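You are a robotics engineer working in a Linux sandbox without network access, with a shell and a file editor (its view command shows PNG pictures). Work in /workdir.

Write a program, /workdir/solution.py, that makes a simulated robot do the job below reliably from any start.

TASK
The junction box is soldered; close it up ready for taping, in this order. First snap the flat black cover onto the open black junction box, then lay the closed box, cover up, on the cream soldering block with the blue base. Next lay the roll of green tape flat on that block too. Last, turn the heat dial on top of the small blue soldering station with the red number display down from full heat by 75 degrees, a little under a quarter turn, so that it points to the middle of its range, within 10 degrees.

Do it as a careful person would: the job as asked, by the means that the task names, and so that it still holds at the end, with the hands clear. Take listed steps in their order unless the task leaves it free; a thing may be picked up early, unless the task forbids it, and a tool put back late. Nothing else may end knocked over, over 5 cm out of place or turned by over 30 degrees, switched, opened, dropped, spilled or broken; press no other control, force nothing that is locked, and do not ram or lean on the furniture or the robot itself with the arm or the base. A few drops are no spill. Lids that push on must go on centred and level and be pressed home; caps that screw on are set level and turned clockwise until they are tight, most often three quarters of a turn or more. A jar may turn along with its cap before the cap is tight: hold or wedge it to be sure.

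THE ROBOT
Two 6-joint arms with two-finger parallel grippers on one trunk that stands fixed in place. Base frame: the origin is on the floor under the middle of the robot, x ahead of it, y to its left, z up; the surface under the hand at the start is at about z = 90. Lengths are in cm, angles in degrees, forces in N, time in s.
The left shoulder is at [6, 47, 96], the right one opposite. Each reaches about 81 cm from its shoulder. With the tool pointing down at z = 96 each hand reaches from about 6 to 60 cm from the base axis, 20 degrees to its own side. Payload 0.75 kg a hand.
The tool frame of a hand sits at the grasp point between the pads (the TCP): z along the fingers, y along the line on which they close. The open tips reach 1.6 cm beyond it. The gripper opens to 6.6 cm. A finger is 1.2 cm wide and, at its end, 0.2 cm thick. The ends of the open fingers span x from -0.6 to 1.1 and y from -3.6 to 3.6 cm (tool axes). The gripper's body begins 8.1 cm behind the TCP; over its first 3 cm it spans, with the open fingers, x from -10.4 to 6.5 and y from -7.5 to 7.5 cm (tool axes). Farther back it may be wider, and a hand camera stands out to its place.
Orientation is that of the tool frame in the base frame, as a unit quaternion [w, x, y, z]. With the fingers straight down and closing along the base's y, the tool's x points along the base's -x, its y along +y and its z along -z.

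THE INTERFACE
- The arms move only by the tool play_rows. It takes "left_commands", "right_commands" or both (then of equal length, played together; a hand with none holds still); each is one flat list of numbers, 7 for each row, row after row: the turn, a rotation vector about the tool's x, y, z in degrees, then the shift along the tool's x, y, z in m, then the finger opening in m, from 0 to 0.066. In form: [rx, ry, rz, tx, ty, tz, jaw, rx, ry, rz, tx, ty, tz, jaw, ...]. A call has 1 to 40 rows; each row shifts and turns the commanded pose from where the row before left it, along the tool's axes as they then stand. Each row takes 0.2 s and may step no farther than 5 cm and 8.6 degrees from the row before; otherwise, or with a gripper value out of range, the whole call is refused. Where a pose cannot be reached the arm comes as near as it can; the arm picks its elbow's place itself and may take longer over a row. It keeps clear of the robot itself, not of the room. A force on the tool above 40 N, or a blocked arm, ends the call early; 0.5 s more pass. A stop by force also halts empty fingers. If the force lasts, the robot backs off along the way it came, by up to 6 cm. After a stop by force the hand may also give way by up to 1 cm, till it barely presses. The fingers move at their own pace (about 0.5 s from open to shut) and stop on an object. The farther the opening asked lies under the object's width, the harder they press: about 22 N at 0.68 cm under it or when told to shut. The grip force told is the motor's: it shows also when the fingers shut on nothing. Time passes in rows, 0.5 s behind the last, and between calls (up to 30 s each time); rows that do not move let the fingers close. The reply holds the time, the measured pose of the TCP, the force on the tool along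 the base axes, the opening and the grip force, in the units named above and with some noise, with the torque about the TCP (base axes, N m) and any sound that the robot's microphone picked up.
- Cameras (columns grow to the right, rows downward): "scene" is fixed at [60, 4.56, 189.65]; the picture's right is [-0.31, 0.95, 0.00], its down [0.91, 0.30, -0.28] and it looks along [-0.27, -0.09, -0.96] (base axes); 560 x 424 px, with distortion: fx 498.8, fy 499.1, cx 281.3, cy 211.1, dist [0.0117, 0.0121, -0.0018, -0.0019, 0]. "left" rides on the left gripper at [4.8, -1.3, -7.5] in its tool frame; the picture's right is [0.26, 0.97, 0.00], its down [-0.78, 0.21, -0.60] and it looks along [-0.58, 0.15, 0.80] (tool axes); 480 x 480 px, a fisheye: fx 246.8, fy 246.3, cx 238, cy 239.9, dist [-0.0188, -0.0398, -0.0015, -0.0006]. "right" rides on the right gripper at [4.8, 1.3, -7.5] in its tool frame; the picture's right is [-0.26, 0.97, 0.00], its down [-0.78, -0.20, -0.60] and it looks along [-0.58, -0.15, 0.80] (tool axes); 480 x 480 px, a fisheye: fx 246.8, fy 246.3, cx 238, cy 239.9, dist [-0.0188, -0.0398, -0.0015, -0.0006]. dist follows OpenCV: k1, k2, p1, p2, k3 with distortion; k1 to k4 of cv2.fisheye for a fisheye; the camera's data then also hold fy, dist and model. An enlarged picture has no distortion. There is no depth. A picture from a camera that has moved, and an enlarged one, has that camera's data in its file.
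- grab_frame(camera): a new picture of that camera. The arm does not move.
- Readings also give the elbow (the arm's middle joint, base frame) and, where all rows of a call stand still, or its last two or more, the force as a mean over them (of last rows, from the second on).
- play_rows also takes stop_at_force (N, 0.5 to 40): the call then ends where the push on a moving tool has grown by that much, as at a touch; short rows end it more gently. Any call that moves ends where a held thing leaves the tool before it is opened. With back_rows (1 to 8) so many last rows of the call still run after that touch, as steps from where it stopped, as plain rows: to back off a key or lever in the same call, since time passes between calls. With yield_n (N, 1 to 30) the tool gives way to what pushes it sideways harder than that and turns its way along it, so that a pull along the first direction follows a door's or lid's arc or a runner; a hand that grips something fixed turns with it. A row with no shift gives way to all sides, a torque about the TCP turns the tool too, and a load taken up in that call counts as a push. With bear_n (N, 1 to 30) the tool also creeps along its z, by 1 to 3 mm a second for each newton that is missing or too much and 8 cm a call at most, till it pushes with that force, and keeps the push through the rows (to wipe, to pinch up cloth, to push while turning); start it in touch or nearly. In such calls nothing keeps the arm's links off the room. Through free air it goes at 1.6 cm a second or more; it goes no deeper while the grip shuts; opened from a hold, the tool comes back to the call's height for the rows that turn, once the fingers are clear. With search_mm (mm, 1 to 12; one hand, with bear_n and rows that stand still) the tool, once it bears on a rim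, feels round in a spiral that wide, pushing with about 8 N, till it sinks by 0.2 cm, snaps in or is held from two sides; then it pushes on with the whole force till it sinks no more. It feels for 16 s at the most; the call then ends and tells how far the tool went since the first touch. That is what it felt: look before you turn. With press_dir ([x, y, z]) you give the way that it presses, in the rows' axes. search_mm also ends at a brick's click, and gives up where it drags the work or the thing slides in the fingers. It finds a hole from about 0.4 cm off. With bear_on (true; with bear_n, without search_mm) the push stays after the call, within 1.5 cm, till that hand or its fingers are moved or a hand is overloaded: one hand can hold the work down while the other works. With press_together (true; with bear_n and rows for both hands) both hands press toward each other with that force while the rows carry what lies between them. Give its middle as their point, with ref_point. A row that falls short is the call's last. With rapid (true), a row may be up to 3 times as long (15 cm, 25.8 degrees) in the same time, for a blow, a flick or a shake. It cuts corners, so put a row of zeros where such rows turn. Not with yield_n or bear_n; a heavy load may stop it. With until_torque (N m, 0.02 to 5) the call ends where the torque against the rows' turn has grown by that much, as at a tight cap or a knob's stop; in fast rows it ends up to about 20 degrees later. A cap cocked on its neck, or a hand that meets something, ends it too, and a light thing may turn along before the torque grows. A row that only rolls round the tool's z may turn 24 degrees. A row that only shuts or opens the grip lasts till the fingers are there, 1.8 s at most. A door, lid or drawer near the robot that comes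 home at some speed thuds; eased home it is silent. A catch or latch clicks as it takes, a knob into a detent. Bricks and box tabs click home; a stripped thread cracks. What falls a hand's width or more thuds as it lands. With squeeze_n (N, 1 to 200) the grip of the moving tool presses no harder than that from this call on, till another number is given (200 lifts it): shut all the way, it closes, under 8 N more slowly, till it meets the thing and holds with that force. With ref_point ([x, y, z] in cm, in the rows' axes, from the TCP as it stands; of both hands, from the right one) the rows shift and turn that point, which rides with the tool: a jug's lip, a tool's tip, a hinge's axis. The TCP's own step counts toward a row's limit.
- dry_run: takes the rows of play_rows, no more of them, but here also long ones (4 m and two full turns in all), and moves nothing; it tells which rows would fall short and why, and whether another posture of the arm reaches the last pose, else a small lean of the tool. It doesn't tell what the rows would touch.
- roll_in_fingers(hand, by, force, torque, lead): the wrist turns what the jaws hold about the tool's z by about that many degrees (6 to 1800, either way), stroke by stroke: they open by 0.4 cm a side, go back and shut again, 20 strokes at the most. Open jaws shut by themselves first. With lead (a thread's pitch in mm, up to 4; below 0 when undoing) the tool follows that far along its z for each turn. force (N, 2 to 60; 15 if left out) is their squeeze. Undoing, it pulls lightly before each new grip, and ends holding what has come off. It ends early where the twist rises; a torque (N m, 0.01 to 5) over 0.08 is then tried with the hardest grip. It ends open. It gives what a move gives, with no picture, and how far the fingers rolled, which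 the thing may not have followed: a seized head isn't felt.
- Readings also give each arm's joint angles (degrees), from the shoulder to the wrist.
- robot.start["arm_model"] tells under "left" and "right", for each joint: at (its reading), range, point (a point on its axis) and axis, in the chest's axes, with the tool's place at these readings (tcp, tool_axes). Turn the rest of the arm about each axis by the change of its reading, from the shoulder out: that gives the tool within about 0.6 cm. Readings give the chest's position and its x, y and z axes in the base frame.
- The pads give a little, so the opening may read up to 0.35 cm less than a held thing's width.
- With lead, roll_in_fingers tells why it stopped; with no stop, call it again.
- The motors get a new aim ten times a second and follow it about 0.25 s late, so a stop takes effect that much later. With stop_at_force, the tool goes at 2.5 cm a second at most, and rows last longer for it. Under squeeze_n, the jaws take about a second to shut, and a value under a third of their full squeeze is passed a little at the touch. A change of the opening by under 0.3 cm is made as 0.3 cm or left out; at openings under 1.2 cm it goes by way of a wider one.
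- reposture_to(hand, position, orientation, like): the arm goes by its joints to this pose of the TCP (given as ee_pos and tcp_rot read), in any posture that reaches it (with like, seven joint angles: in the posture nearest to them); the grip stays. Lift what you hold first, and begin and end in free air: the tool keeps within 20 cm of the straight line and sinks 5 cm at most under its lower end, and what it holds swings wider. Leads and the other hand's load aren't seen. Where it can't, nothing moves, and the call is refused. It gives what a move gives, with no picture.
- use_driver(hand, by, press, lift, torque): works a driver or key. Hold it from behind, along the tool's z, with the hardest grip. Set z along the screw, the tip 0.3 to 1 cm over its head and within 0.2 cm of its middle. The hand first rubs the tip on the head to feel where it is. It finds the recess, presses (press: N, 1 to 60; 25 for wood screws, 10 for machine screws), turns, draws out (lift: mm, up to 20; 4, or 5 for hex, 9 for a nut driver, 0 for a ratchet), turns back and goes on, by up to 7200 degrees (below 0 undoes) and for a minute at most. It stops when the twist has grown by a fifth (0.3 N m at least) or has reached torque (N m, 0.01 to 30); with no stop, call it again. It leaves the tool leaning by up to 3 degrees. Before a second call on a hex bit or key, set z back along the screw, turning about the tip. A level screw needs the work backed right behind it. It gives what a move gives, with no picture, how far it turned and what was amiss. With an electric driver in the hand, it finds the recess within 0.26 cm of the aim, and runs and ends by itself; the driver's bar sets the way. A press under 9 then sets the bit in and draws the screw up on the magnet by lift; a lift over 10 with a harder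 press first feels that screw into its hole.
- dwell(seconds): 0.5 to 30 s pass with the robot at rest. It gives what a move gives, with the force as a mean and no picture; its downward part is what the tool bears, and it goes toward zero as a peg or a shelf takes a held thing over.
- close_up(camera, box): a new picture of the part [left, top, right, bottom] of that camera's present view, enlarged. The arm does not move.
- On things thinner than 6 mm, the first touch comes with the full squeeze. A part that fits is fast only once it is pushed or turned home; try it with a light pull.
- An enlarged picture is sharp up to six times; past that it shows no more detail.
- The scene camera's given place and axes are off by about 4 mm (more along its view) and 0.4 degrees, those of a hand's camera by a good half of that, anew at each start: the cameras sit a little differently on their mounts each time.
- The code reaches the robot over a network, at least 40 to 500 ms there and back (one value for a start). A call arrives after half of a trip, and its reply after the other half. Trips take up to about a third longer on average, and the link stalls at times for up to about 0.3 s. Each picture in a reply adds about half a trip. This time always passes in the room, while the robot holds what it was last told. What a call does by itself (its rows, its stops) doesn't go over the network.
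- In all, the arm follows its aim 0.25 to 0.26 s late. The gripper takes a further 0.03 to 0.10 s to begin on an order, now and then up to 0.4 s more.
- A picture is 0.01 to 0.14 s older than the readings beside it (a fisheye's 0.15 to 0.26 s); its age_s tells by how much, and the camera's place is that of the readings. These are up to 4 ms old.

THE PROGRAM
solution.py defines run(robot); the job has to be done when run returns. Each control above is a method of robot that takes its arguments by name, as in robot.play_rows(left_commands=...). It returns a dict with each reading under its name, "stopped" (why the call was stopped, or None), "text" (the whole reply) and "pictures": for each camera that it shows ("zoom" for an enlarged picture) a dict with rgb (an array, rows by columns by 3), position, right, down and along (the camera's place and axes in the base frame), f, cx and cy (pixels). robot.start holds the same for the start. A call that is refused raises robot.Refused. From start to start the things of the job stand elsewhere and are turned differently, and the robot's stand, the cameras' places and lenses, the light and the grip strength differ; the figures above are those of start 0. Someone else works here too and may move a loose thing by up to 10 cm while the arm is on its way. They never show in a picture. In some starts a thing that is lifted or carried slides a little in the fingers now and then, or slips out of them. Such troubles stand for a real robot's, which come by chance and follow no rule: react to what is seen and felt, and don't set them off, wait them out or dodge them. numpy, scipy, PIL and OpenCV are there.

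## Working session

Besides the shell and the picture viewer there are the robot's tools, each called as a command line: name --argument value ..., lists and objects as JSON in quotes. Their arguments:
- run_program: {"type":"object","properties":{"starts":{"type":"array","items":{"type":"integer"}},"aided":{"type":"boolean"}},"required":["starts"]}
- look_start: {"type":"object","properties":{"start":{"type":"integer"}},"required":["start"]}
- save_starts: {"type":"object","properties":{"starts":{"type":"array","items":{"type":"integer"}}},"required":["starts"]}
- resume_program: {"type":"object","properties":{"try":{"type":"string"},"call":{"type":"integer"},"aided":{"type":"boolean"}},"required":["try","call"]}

Start 0 reads:
clock: 0.0
left_ee_pos: [31.63, 16.05, 109.63]
left_tcp_rot: [-0.004, 0.0, 1.0, 0.006]
left_force: [0.0, -0.7, 0.5]
left_moment: [-0.02, -0.04, -0.01]
left_finger_gap: 6.6
left_grasp_force: 0.0
left_joint angles: [50.4, 9.6, 0.0, 70.8, 0.0, 100.3, 50.3]
left_elbow: [12.92, 38.58, 124.6]
right_ee_pos: [28.29, -6.62, 109.56]
right_tcp_rot: [-0.003, -0.001, 1.0, -0.004]
right_force: [1.0, -1.8, -1.5]
right_moment: [0.09, 0.0, 0.05]
right_finger_gap: 6.6
right_grasp_force: 0.0
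right_joint angles: [61.1, 23.8, 0.0, 49.8, 0.0, 107.1, 60.9]
right_elbow: [14.5, -31.59, 121.01]
chest position: [-0.01, 0.01, 95.99]
chest axes: [[1.0, 0.0, 0.0], [0.0, 1.0, 0.0], [0.0, 0.0, 1.0]]
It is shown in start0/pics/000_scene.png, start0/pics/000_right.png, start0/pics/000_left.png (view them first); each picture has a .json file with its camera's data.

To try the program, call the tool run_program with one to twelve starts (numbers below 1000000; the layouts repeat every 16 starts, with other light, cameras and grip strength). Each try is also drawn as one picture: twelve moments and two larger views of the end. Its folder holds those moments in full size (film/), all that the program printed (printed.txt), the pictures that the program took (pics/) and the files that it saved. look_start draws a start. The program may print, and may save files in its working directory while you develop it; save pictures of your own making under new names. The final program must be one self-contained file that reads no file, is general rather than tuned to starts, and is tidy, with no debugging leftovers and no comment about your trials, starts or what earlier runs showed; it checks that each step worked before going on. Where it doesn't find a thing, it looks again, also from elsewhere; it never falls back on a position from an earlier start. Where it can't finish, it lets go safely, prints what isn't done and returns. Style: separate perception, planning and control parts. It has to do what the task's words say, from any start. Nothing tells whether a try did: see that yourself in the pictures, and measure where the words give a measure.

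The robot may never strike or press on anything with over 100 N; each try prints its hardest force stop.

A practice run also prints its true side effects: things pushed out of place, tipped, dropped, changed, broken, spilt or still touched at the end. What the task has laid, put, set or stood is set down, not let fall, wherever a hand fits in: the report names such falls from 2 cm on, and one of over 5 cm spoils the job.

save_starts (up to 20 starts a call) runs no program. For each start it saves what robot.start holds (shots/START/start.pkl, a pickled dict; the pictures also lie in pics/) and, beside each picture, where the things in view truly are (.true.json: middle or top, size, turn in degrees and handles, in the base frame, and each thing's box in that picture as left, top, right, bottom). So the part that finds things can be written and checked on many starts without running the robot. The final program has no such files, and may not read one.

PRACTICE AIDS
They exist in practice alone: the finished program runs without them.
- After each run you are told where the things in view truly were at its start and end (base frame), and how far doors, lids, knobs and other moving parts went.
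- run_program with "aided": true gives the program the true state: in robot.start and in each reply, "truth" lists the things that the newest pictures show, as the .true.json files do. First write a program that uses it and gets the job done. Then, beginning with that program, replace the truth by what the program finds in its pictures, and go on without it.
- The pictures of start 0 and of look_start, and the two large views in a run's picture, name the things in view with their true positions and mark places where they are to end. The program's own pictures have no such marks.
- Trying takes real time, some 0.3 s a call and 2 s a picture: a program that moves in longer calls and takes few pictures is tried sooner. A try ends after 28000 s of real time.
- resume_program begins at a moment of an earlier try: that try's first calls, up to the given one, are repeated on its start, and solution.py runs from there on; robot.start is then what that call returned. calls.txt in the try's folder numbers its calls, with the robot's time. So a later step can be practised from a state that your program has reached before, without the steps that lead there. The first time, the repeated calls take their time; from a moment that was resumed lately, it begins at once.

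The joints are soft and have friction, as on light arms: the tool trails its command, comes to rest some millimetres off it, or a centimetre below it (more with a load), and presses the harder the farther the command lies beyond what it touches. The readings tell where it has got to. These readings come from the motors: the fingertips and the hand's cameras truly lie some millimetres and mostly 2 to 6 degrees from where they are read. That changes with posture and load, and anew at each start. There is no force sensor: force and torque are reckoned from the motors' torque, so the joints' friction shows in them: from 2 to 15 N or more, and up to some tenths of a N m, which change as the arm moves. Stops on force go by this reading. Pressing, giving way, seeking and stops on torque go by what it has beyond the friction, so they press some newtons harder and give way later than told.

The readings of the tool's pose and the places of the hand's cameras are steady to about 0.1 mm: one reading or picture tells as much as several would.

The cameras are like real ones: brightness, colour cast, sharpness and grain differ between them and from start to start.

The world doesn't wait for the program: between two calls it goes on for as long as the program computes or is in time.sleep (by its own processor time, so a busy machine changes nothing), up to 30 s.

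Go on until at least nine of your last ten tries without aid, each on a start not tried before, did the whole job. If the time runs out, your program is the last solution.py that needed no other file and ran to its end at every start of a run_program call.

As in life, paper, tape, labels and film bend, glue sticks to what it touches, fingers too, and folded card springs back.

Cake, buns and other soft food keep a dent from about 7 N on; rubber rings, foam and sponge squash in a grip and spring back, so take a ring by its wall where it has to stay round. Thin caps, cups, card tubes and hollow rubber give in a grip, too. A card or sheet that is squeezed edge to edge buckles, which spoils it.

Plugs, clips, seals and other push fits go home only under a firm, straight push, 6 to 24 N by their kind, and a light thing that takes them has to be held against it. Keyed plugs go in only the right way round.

```bash
cd /workdir; ls -laR . | head -50; for f in start0/pics/*.json; do echo $f; cat $f; echo; done; nproc; free -g; python3 -c "import cv2, scipy, numpy; print(cv2.__version__, scipy.__version__, numpy.__version__)"; pip list 2>/dev/null
```

```text
.:
total 16
drwxr-xr-x  4 agent agent 4096 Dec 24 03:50 .
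drwxr-xr-x 22 root  root  4096 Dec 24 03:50 ..
drwxr-xr-x  2 agent agent 4096 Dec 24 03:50 pics
drwxr-xr-x  3 agent agent 4096 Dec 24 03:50 start0

./pics:
total 8
drwxr-xr-x 2 agent agent 4096 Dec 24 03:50 .
drwxr-xr-x 4 agent agent 4096 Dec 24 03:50 ..

./start0:
total 12
drwxr-xr-x 3 agent agent 4096 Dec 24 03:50 .
drwxr-xr-x 4 agent agent 4096 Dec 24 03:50 ..
drwxr-xr-x 2 agent agent 4096 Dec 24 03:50 pics

./start0/pics:
total 1056
drwxr-xr-x 2 agent agent   4096 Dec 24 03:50 .
drwxr-xr-x 3 agent agent   4096 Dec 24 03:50 ..
-rw-r--r-- 1 agent agent    272 Jan  1  1970 000_left.json
-rw-r--r-- 1 agent agent 297887 Jan  1  1970 000_left.png
-rw-r--r-- 1 agent agent    275 Jan  1  1970 000_right.json
-rw-r--r-- 1 agent agent 362525 Jan  1  1970 000_right.png
-rw-r--r-- 1 agent agent    269 Jan  1  1970 000_scene.json
-rw-r--r-- 1 agent agent 393268 Jan  1  1970 000_scene.png
start0/pics/000_left.json
{"position": [26.85, 14.66, 117.2], "right": [-0.2544, 0.967, 0.0125], "down": [0.7805, 0.1977, 0.593], "along": [0.5709, 0.1607, -0.8052], "f": 246.8, "cx": 238.0, "cy": 239.9, "fy": 246.3, "dist": [-0.0188, -0.0398, -0.0015, -0.0006], "model": "fisheye", "age_s": 0.211}
start0/pics/000_right.json
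{"position": [23.52, -5.28, 117.15], "right": [0.2545, 0.967, -0.0096], "down": [0.7789, -0.1991, 0.5947], "along": [0.5732, -0.1589, -0.8038], "f": 246.8, "cx": 238.0, "cy": 239.9, "fy": 246.3, "dist": [-0.0188, -0.0398, -0.0015, -0.0006], "model": "fisheye", "age_s": 0.24}
start0/pics/000_scene.json
{"position": [60.0, 4.56, 189.65], "right": [-0.3132, 0.9497, 0.0], "down": [0.9117, 0.3007, -0.28], "along": [-0.2659, -0.0877, -0.96], "f": 498.8, "cx": 281.3, "cy": 211.1, "fy": 499.1, "dist": [0.0117, 0.0121, -0.0018, -0.0019, 0], "model": "radial", "age_s": 0.031}
2
               total        used        free      shared  buff/cache   available
Mem:               3           0           3           0           0           3
Swap:              0           0           0
4.12.0 1.16.1 2.3.5
```

View /workdir/start0/pics/000_scene.png

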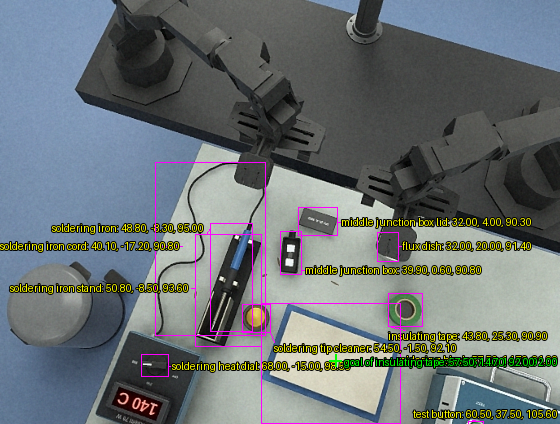

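View /workdir/start0/pics/000_right.png

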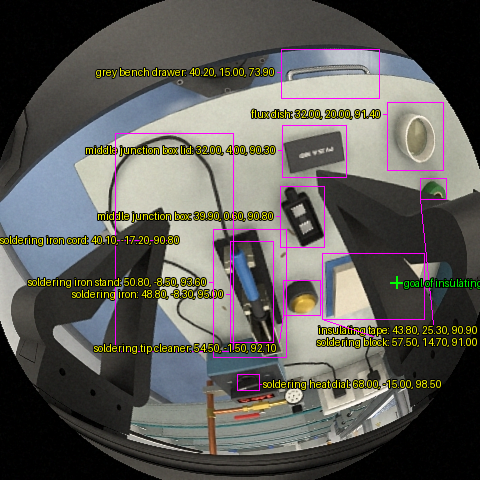

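View /workdir/start0/pics/000_left.png

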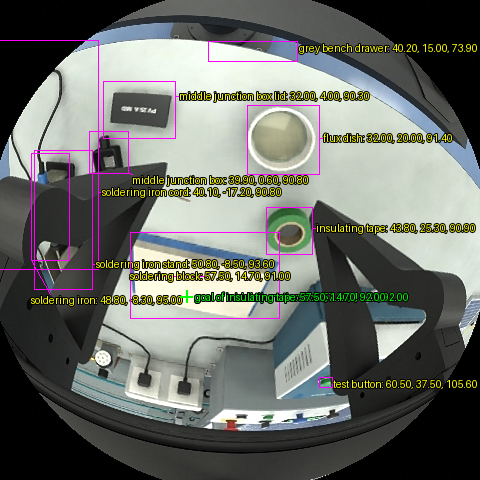

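save_starts --starts '[0,1,2,3,4,5,6,7,8,9,10,11,12,13,14,15,16,17,18,19]'

```text
shots/0: start.pkl, pics/000_scene.true.json, pics/000_right.true.json, pics/000_left.true.json
shots/1: start.pkl, pics/000_scene.true.json, pics/000_right.true.json, pics/000_left.true.json
shots/2: start.pkl, pics/000_scene.true.json, pics/000_right.true.json, pics/000_left.true.json
shots/3: start.pkl, pics/000_scene.true.json, pics/000_right.true.json, pics/000_left.true.json
shots/4: start.pkl, pics/000_scene.true.json, pics/000_right.true.json, pics/000_left.true.json
shots/5: start.pkl, pics/000_scene.true.json, pics/000_right.true.json, pics/000_left.true.json
shots/6: start.pkl, pics/000_scene.true.json, pics/000_right.true.json, pics/000_left.true.json
shots/7: start.pkl, pics/000_scene.true.json, pics/000_right.true.json, pics/000_left.true.json
shots/8: start.pkl, pics/000_scene.true.json, pics/000_right.true.json, pics/000_left.true.json
shots/9: start.pkl, pics/000_scene.true.json, pics/000_right.true.json, pics/000_left.true.json
shots/10: start.pkl, pics/000_scene.true.json, pics/000_right.true.json, pics/000_left.true.json
shots/11: start.pkl, pics/000_scene.true.json, pics/000_right.true.json, pics/000_left.true.json
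shots/12: start.pkl, pics/000_scene.true.json, pics/000_right.true.json, pics/000_left.true.json
shots/13: start.pkl, pics/000_scene.true.json, pics/000_right.true.json, pics/000_left.true.json
shots/14: start.pkl, pics/000_scene.true.json, pics/000_right.true.json, pics/000_left.true.json
shots/15: start.pkl, pics/000_scene.true.json, pics/000_right.true.json, pics/000_left.true.json
shots/16: start.pkl, pics/000_scene.true.json, pics/000_right.true.json, pics/000_left.true.json
shots/17: start.pkl, pics/000_scene.true.json, pics/000_right.true.json, pics/000_left.true.json
shots/18: start.pkl, pics/000_scene.true.json, pics/000_right.true.json, pics/000_left.true.json
shots/19: start.pkl, pics/000_scene.true.json, pics/000_right.true.json, pics/000_left.true.json
```

```bash
cd /workdir; ls shots/0 shots/0/pics; cat shots/0/pics/000_scene.true.json; echo; python3 -c "
import pickle
d=pickle.load(open('shots/0/start.pkl','rb'))
for k,v in d.items():
    if k=='pictures':
        for c,p in v.items():
            print(c,{a:(b if a!='rgb' else b.shape) for a,b in p.items()})
    else: print(k,':',v)
"
```

```text
shots/0:
pics
start.pkl

shots/0/pics:
000_left.json
000_left.png
000_left.true.json
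000_right.json
000_right.png
000_right.true.json
000_scene.json
000_scene.png
000_scene.true.json
{"time_s": 0.0, "things": [{"name": "middle junction box", "centre": [39.9, 0.6, 90.8], "size": [8.5, 3.6, 1.7], "yaw": -167.0, "tilt": 0, "foot_top_z": [90.0, 91.7], "box": [280, 231, 301, 274]}, {"name": "soldering block", "top": [57.5, 14.7, 92.0], "size": [20.0, 12.0], "yaw": -91.0}, {"name": "insulating tape", "centre": [43.8, 25.3, 90.9], "size": [6.2, 6.2, 1.9], "yaw": 168.0, "tilt": 0, "foot_top_z": [90.0, 91.9], "box": [388, 293, 422, 326]}, {"name": "soldering heat dial", "centre": [68.0, -15.0, 98.5], "handles": [[68.0, -15.0, 99.1]], "moves": "turns", "axis": [0.0, 0.0, -1.0], "pivot": [68.0, -15.0, 97.5], "now": 75.0, "shut_open": [-75.0, 75.0], "box": [141, 354, 168, 376]}, {"name": "flux dish", "centre": [32.0, 20.0, 91.4], "size": [7.0, 6.8, 2.8], "yaw": -90.0, "tilt": 0, "foot_top_z": [90.0, 92.8], "box": [377, 232, 398, 261]}, {"name": "middle junction box lid", "centre": [32.0, 4.0, 90.3], "size": [7.3, 3.9, 0.7], "yaw": -90.0, "tilt": 0, "foot_top_z": [90.0, 90.7], "box": [298, 207, 337, 235]}, {"name": "soldering iron", "centre": [48.8, -8.3, 95.0], "size": [2.2, 21.5, 2.2], "yaw": -90.0, "tilt": 13, "foot_top_z": [93.7, 96.3], "box": [210, 223, 252, 331]}, {"name": "soldering iron cord", "centre": [40.1, -17.2, 90.8], "corners": [[63.9, -19.0, 92.0], [63.6, -18.6, 91.8], [26.0, -10.6, 90.2], [26.8, -19.6, 90.2]], "top_z": 95.3, "box": [155, 162, 265, 335]}, {"name": "soldering iron stand", "centre": [50.8, -8.5, 93.6], "size": [6.0, 21.5, 7.2], "yaw": -90.0, "tilt": 0, "foot_top_z": [90.0, 97.2], "box": [195, 234, 261, 346]}, {"name": "soldering block", "centre": [57.5, 14.7, 91.0], "size": [23.0, 15.0, 2.0], "yaw": -91.0, "tilt": 0, "foot_top_z": [90.0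, 92.0], "box": [261, 303, 400, 423]}, {"name": "soldering tip cleaner", "centre": [54.5, -1.5, 92.1], "size": [5.2, 5.2, 4.2], "yaw": -90.0, "tilt": 0, "foot_top_z": [90.0, 94.2], "box": [242, 304, 270, 332]}, {"name": "test button", "centre": [60.5, 37.5, 105.6], "handles": [[60.5, 37.5, 106.2]], "moves": "slides", "axis": [0.0, 0.0, -1.0], "now": -0.0, "shut_open": [0.0, 0.5], "box": [468, 421, 483, 426]}, {"name": "grey bench drawer", "centre": [40.2, 15.0, 73.9], "handles": [[21.6, 15.0, 76.5]], "moves": "slides", "axis": [-1.0, 0.0, 0.0], "now": 0.0, "shut_open": [0.0, 36.0]}]}
stopped : None
text : clock: 0.0
left_ee_pos: [31.63, 16.05, 109.63]
left_tcp_rot: [-0.004, 0.0, 1.0, 0.006]
left_force: [0.0, -0.7, 0.5]
left_moment: [-0.02, -0.04, -0.01]
left_finger_gap: 6.6
left_grasp_force: 0.0
left_joint angles: [50.4, 9.6, 0.0, 70.8, 0.0, 100.3, 50.3]
left_elbow: [12.92, 38.58, 124.6]
right_ee_pos: [28.29, -6.62, 109.56]
right_tcp_rot: [-0.003, -0.001, 1.0, -0.004]
right_force: [1.0, -1.8, -1.5]
right_moment: [0.09, 0.0, 0.05]
right_finger_gap: 6.6
right_grasp_force: 0.0
right_joint angles: [61.1, 23.8, 0.0, 49.8, 0.0, 107.1, 60.9]
right_elbow: [14.5, -31.59, 121.01]
chest position: [-0.01, 0.01, 95.99]
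chest axes: [[1.0, 0.0, 0.0], [0.0, 1.0, 0.0], [0.0, 0.0, 1.0]]
clock : 0.0
left_ee_pos : [31.63, 16.05, 109.63]
left_tcp_rot : [-0.004, 0.0, 1.0, 0.006]
left_force : [0.0, -0.7, 0.5]
left_moment : [-0.02, -0.04, -0.01]
left_finger_gap : 6.6
left_grasp_force : 0.0
left_joint angles : [50.4, 9.6, 0.0, 70.8, 0.0, 100.3, 50.3]
left_elbow : [12.92, 38.58, 124.6]
right_ee_pos : [28.29, -6.62, 109.56]
right_tcp_rot : [-0.003, -0.001, 1.0, -0.004]
right_force : [1.0, -1.8, -1.5]
right_moment : [0.09, 0.0, 0.05]
right_finger_gap : 6.6
right_grasp_force : 0.0
right_joint angles : [61.1, 23.8, 0.0, 49.8, 0.0, 107.1, 60.9]
right_elbow : [14.5, -31.59, 121.01]
chest position : [-0.01, 0.01, 95.99]
chest axes : [[1.0, 0.0, 0.0], [0.0, 1.0, 0.0], [0.0, 0.0, 1.0]]
scene {'position': array([ 60.  ,   4.56, 189.65]), 'right': array([-0.3132,  0.9497,  0.    ]), 'down': array([ 0.9117,  0.3007, -0.28  ]), 'along': array([-0.2659, -0.0877, -0.96  ]), 'f': 498.8, 'cx': 281.3, 'cy': 211.1, 'fy': 499.1, 'dist': array([ 0.0117,  0.0121, -0.0018, -0.0019,  0.    ]), 'model': 'radial', 'age_s': 0.031, 'rgb': (424, 560, 3)}
right {'position': array([ 23.52,  -5.28, 117.15]), 'right': array([ 0.2545,  0.967 , -0.0096]), 'down': array([ 0.7789, -0.1991,  0.5947]), 'along': array([ 0.5732, -0.1589, -0.8038]), 'f': 246.8, 'cx': 238.0, 'cy': 239.9, 'fy': 246.3, 'dist': array([-0.0188, -0.0398, -0.0015, -0.0006]), 'model': 'fisheye', 'age_s': 0.24, 'rgb': (480, 480, 3)}
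left {'position': array([ 26.85,  14.66, 117.2 ]), 'right': array([-0.2544,  0.967 ,  0.0125]), 'down': array([0.7805, 0.1977, 0.593 ]), 'along': array([ 0.5709,  0.1607, -0.8052]), 'f': 246.8, 'cx': 238.0, 'cy': 239.9, 'fy': 246.3, 'dist': array([-0.0188, -0.0398, -0.0015, -0.0006]), 'model': 'fisheye', 'age_s': 0.211, 'rgb': (480, 480, 3)}
arm_model : {'left': {'at': [50.38, 9.56, 0.0, 70.82, -0.01, 100.34, 50.3], 'range': [[-175.0, 175.0], [-104.0, 70.0], [0.0, 0.0], [2.0, 178.0], [-175.0, 175.0], [-105.0, 126.0], [-175.0, 175.0]], 'point': [[6.0, 47.0, -4.8], [6.0, 47.0, 0.0], [6.0, 47.0, 0.0], [12.92, 38.64, 28.59], [25.5, 23.45, 31.93], [31.79, 15.85, 33.6], [31.7, 15.96, 23.13]], 'axis': [[0.0, 0.0, -1.0], [0.7703, 0.6377, 0.0], [0.0, 0.0, 0.0], [0.7703, 0.6377, 0.0], [-0.6288, 0.7594, -0.167], [0.7702, 0.6378, 0.0001], [0.008, -0.0099, 0.9999]], 'slides': [False, False, False, False, False, False, False], 'tcp': [31.63, 16.05, 13.63], 'tool_axes': [[-1.0, 0.0005, 0.0072], [0.0006, 1.0, 0.0099], [-0.0072, 0.0099, -0.9999]]}, 'right': {'at': [61.1, 23.8, 0.0, 49.75, 0.01, 107.08, 60.92], 'range': [[-175.0, 175.0], [-104.0, 70.0], [0.0, 0.0], [2.0, 178.0], [-175.0, 175.0], [-105.0, 126.0], [-175.0, 175.0]], 'point': [[6.0, -47.0, -4.81], [6.0, -47.0, 0.0], [6.0, -47.0, 0.0], [14.48, -31.63, 25.05], [23.75, -14.84, 30.71], [28.39, -6.44, 33.54], [28.33, -6.54, 23.07]], 'axis': [[0.0, 0.0, 1.0], [-0.8755, 0.4833, 0.0], [0.0, 0.0, 0.0], [-0.8755, 0.4833, 0.0], [0.4635, 0.8396, 0.2832], [-0.8755, 0.4832, 0.0001], [-0.0054, -0.0095, -0.9999]], 'slides': [False, False, False, False, False, False, False], 'tcp': [28.29, -6.63, 13.57], 'tool_axes': [[-1.0, -0.0024, 0.0046], [-0.0024, 1.0, -0.0095], [-0.0046, -0.0095, -0.9999]]}}
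```

```bash
cd /workdir; mkdir -p dev view; python3 -c "
import pickle, numpy as np, cv2
for g in range(4):
    ims=[]
    for i in range(g*4,g*4+4):
        d=pickle.load(open(f'shots/{i}/start.pkl','rb'))
        im=d['pictures']['scene']['rgb'][:,:,::-1].copy()
        im=cv2.resize(im,None,fx=1.5,fy=1.5,interpolation=cv2.INTER_CUBIC)
        cv2.putText(im,str(i),(10,30),0,1,(0,255,255),2)
        ims.append(im)
    cv2.imwrite(f'view/scenes{g}.png',np.vstack([np.hstack(ims[:2]),np.hstack(ims[2:])]))
"
```

```text
(no output)
```

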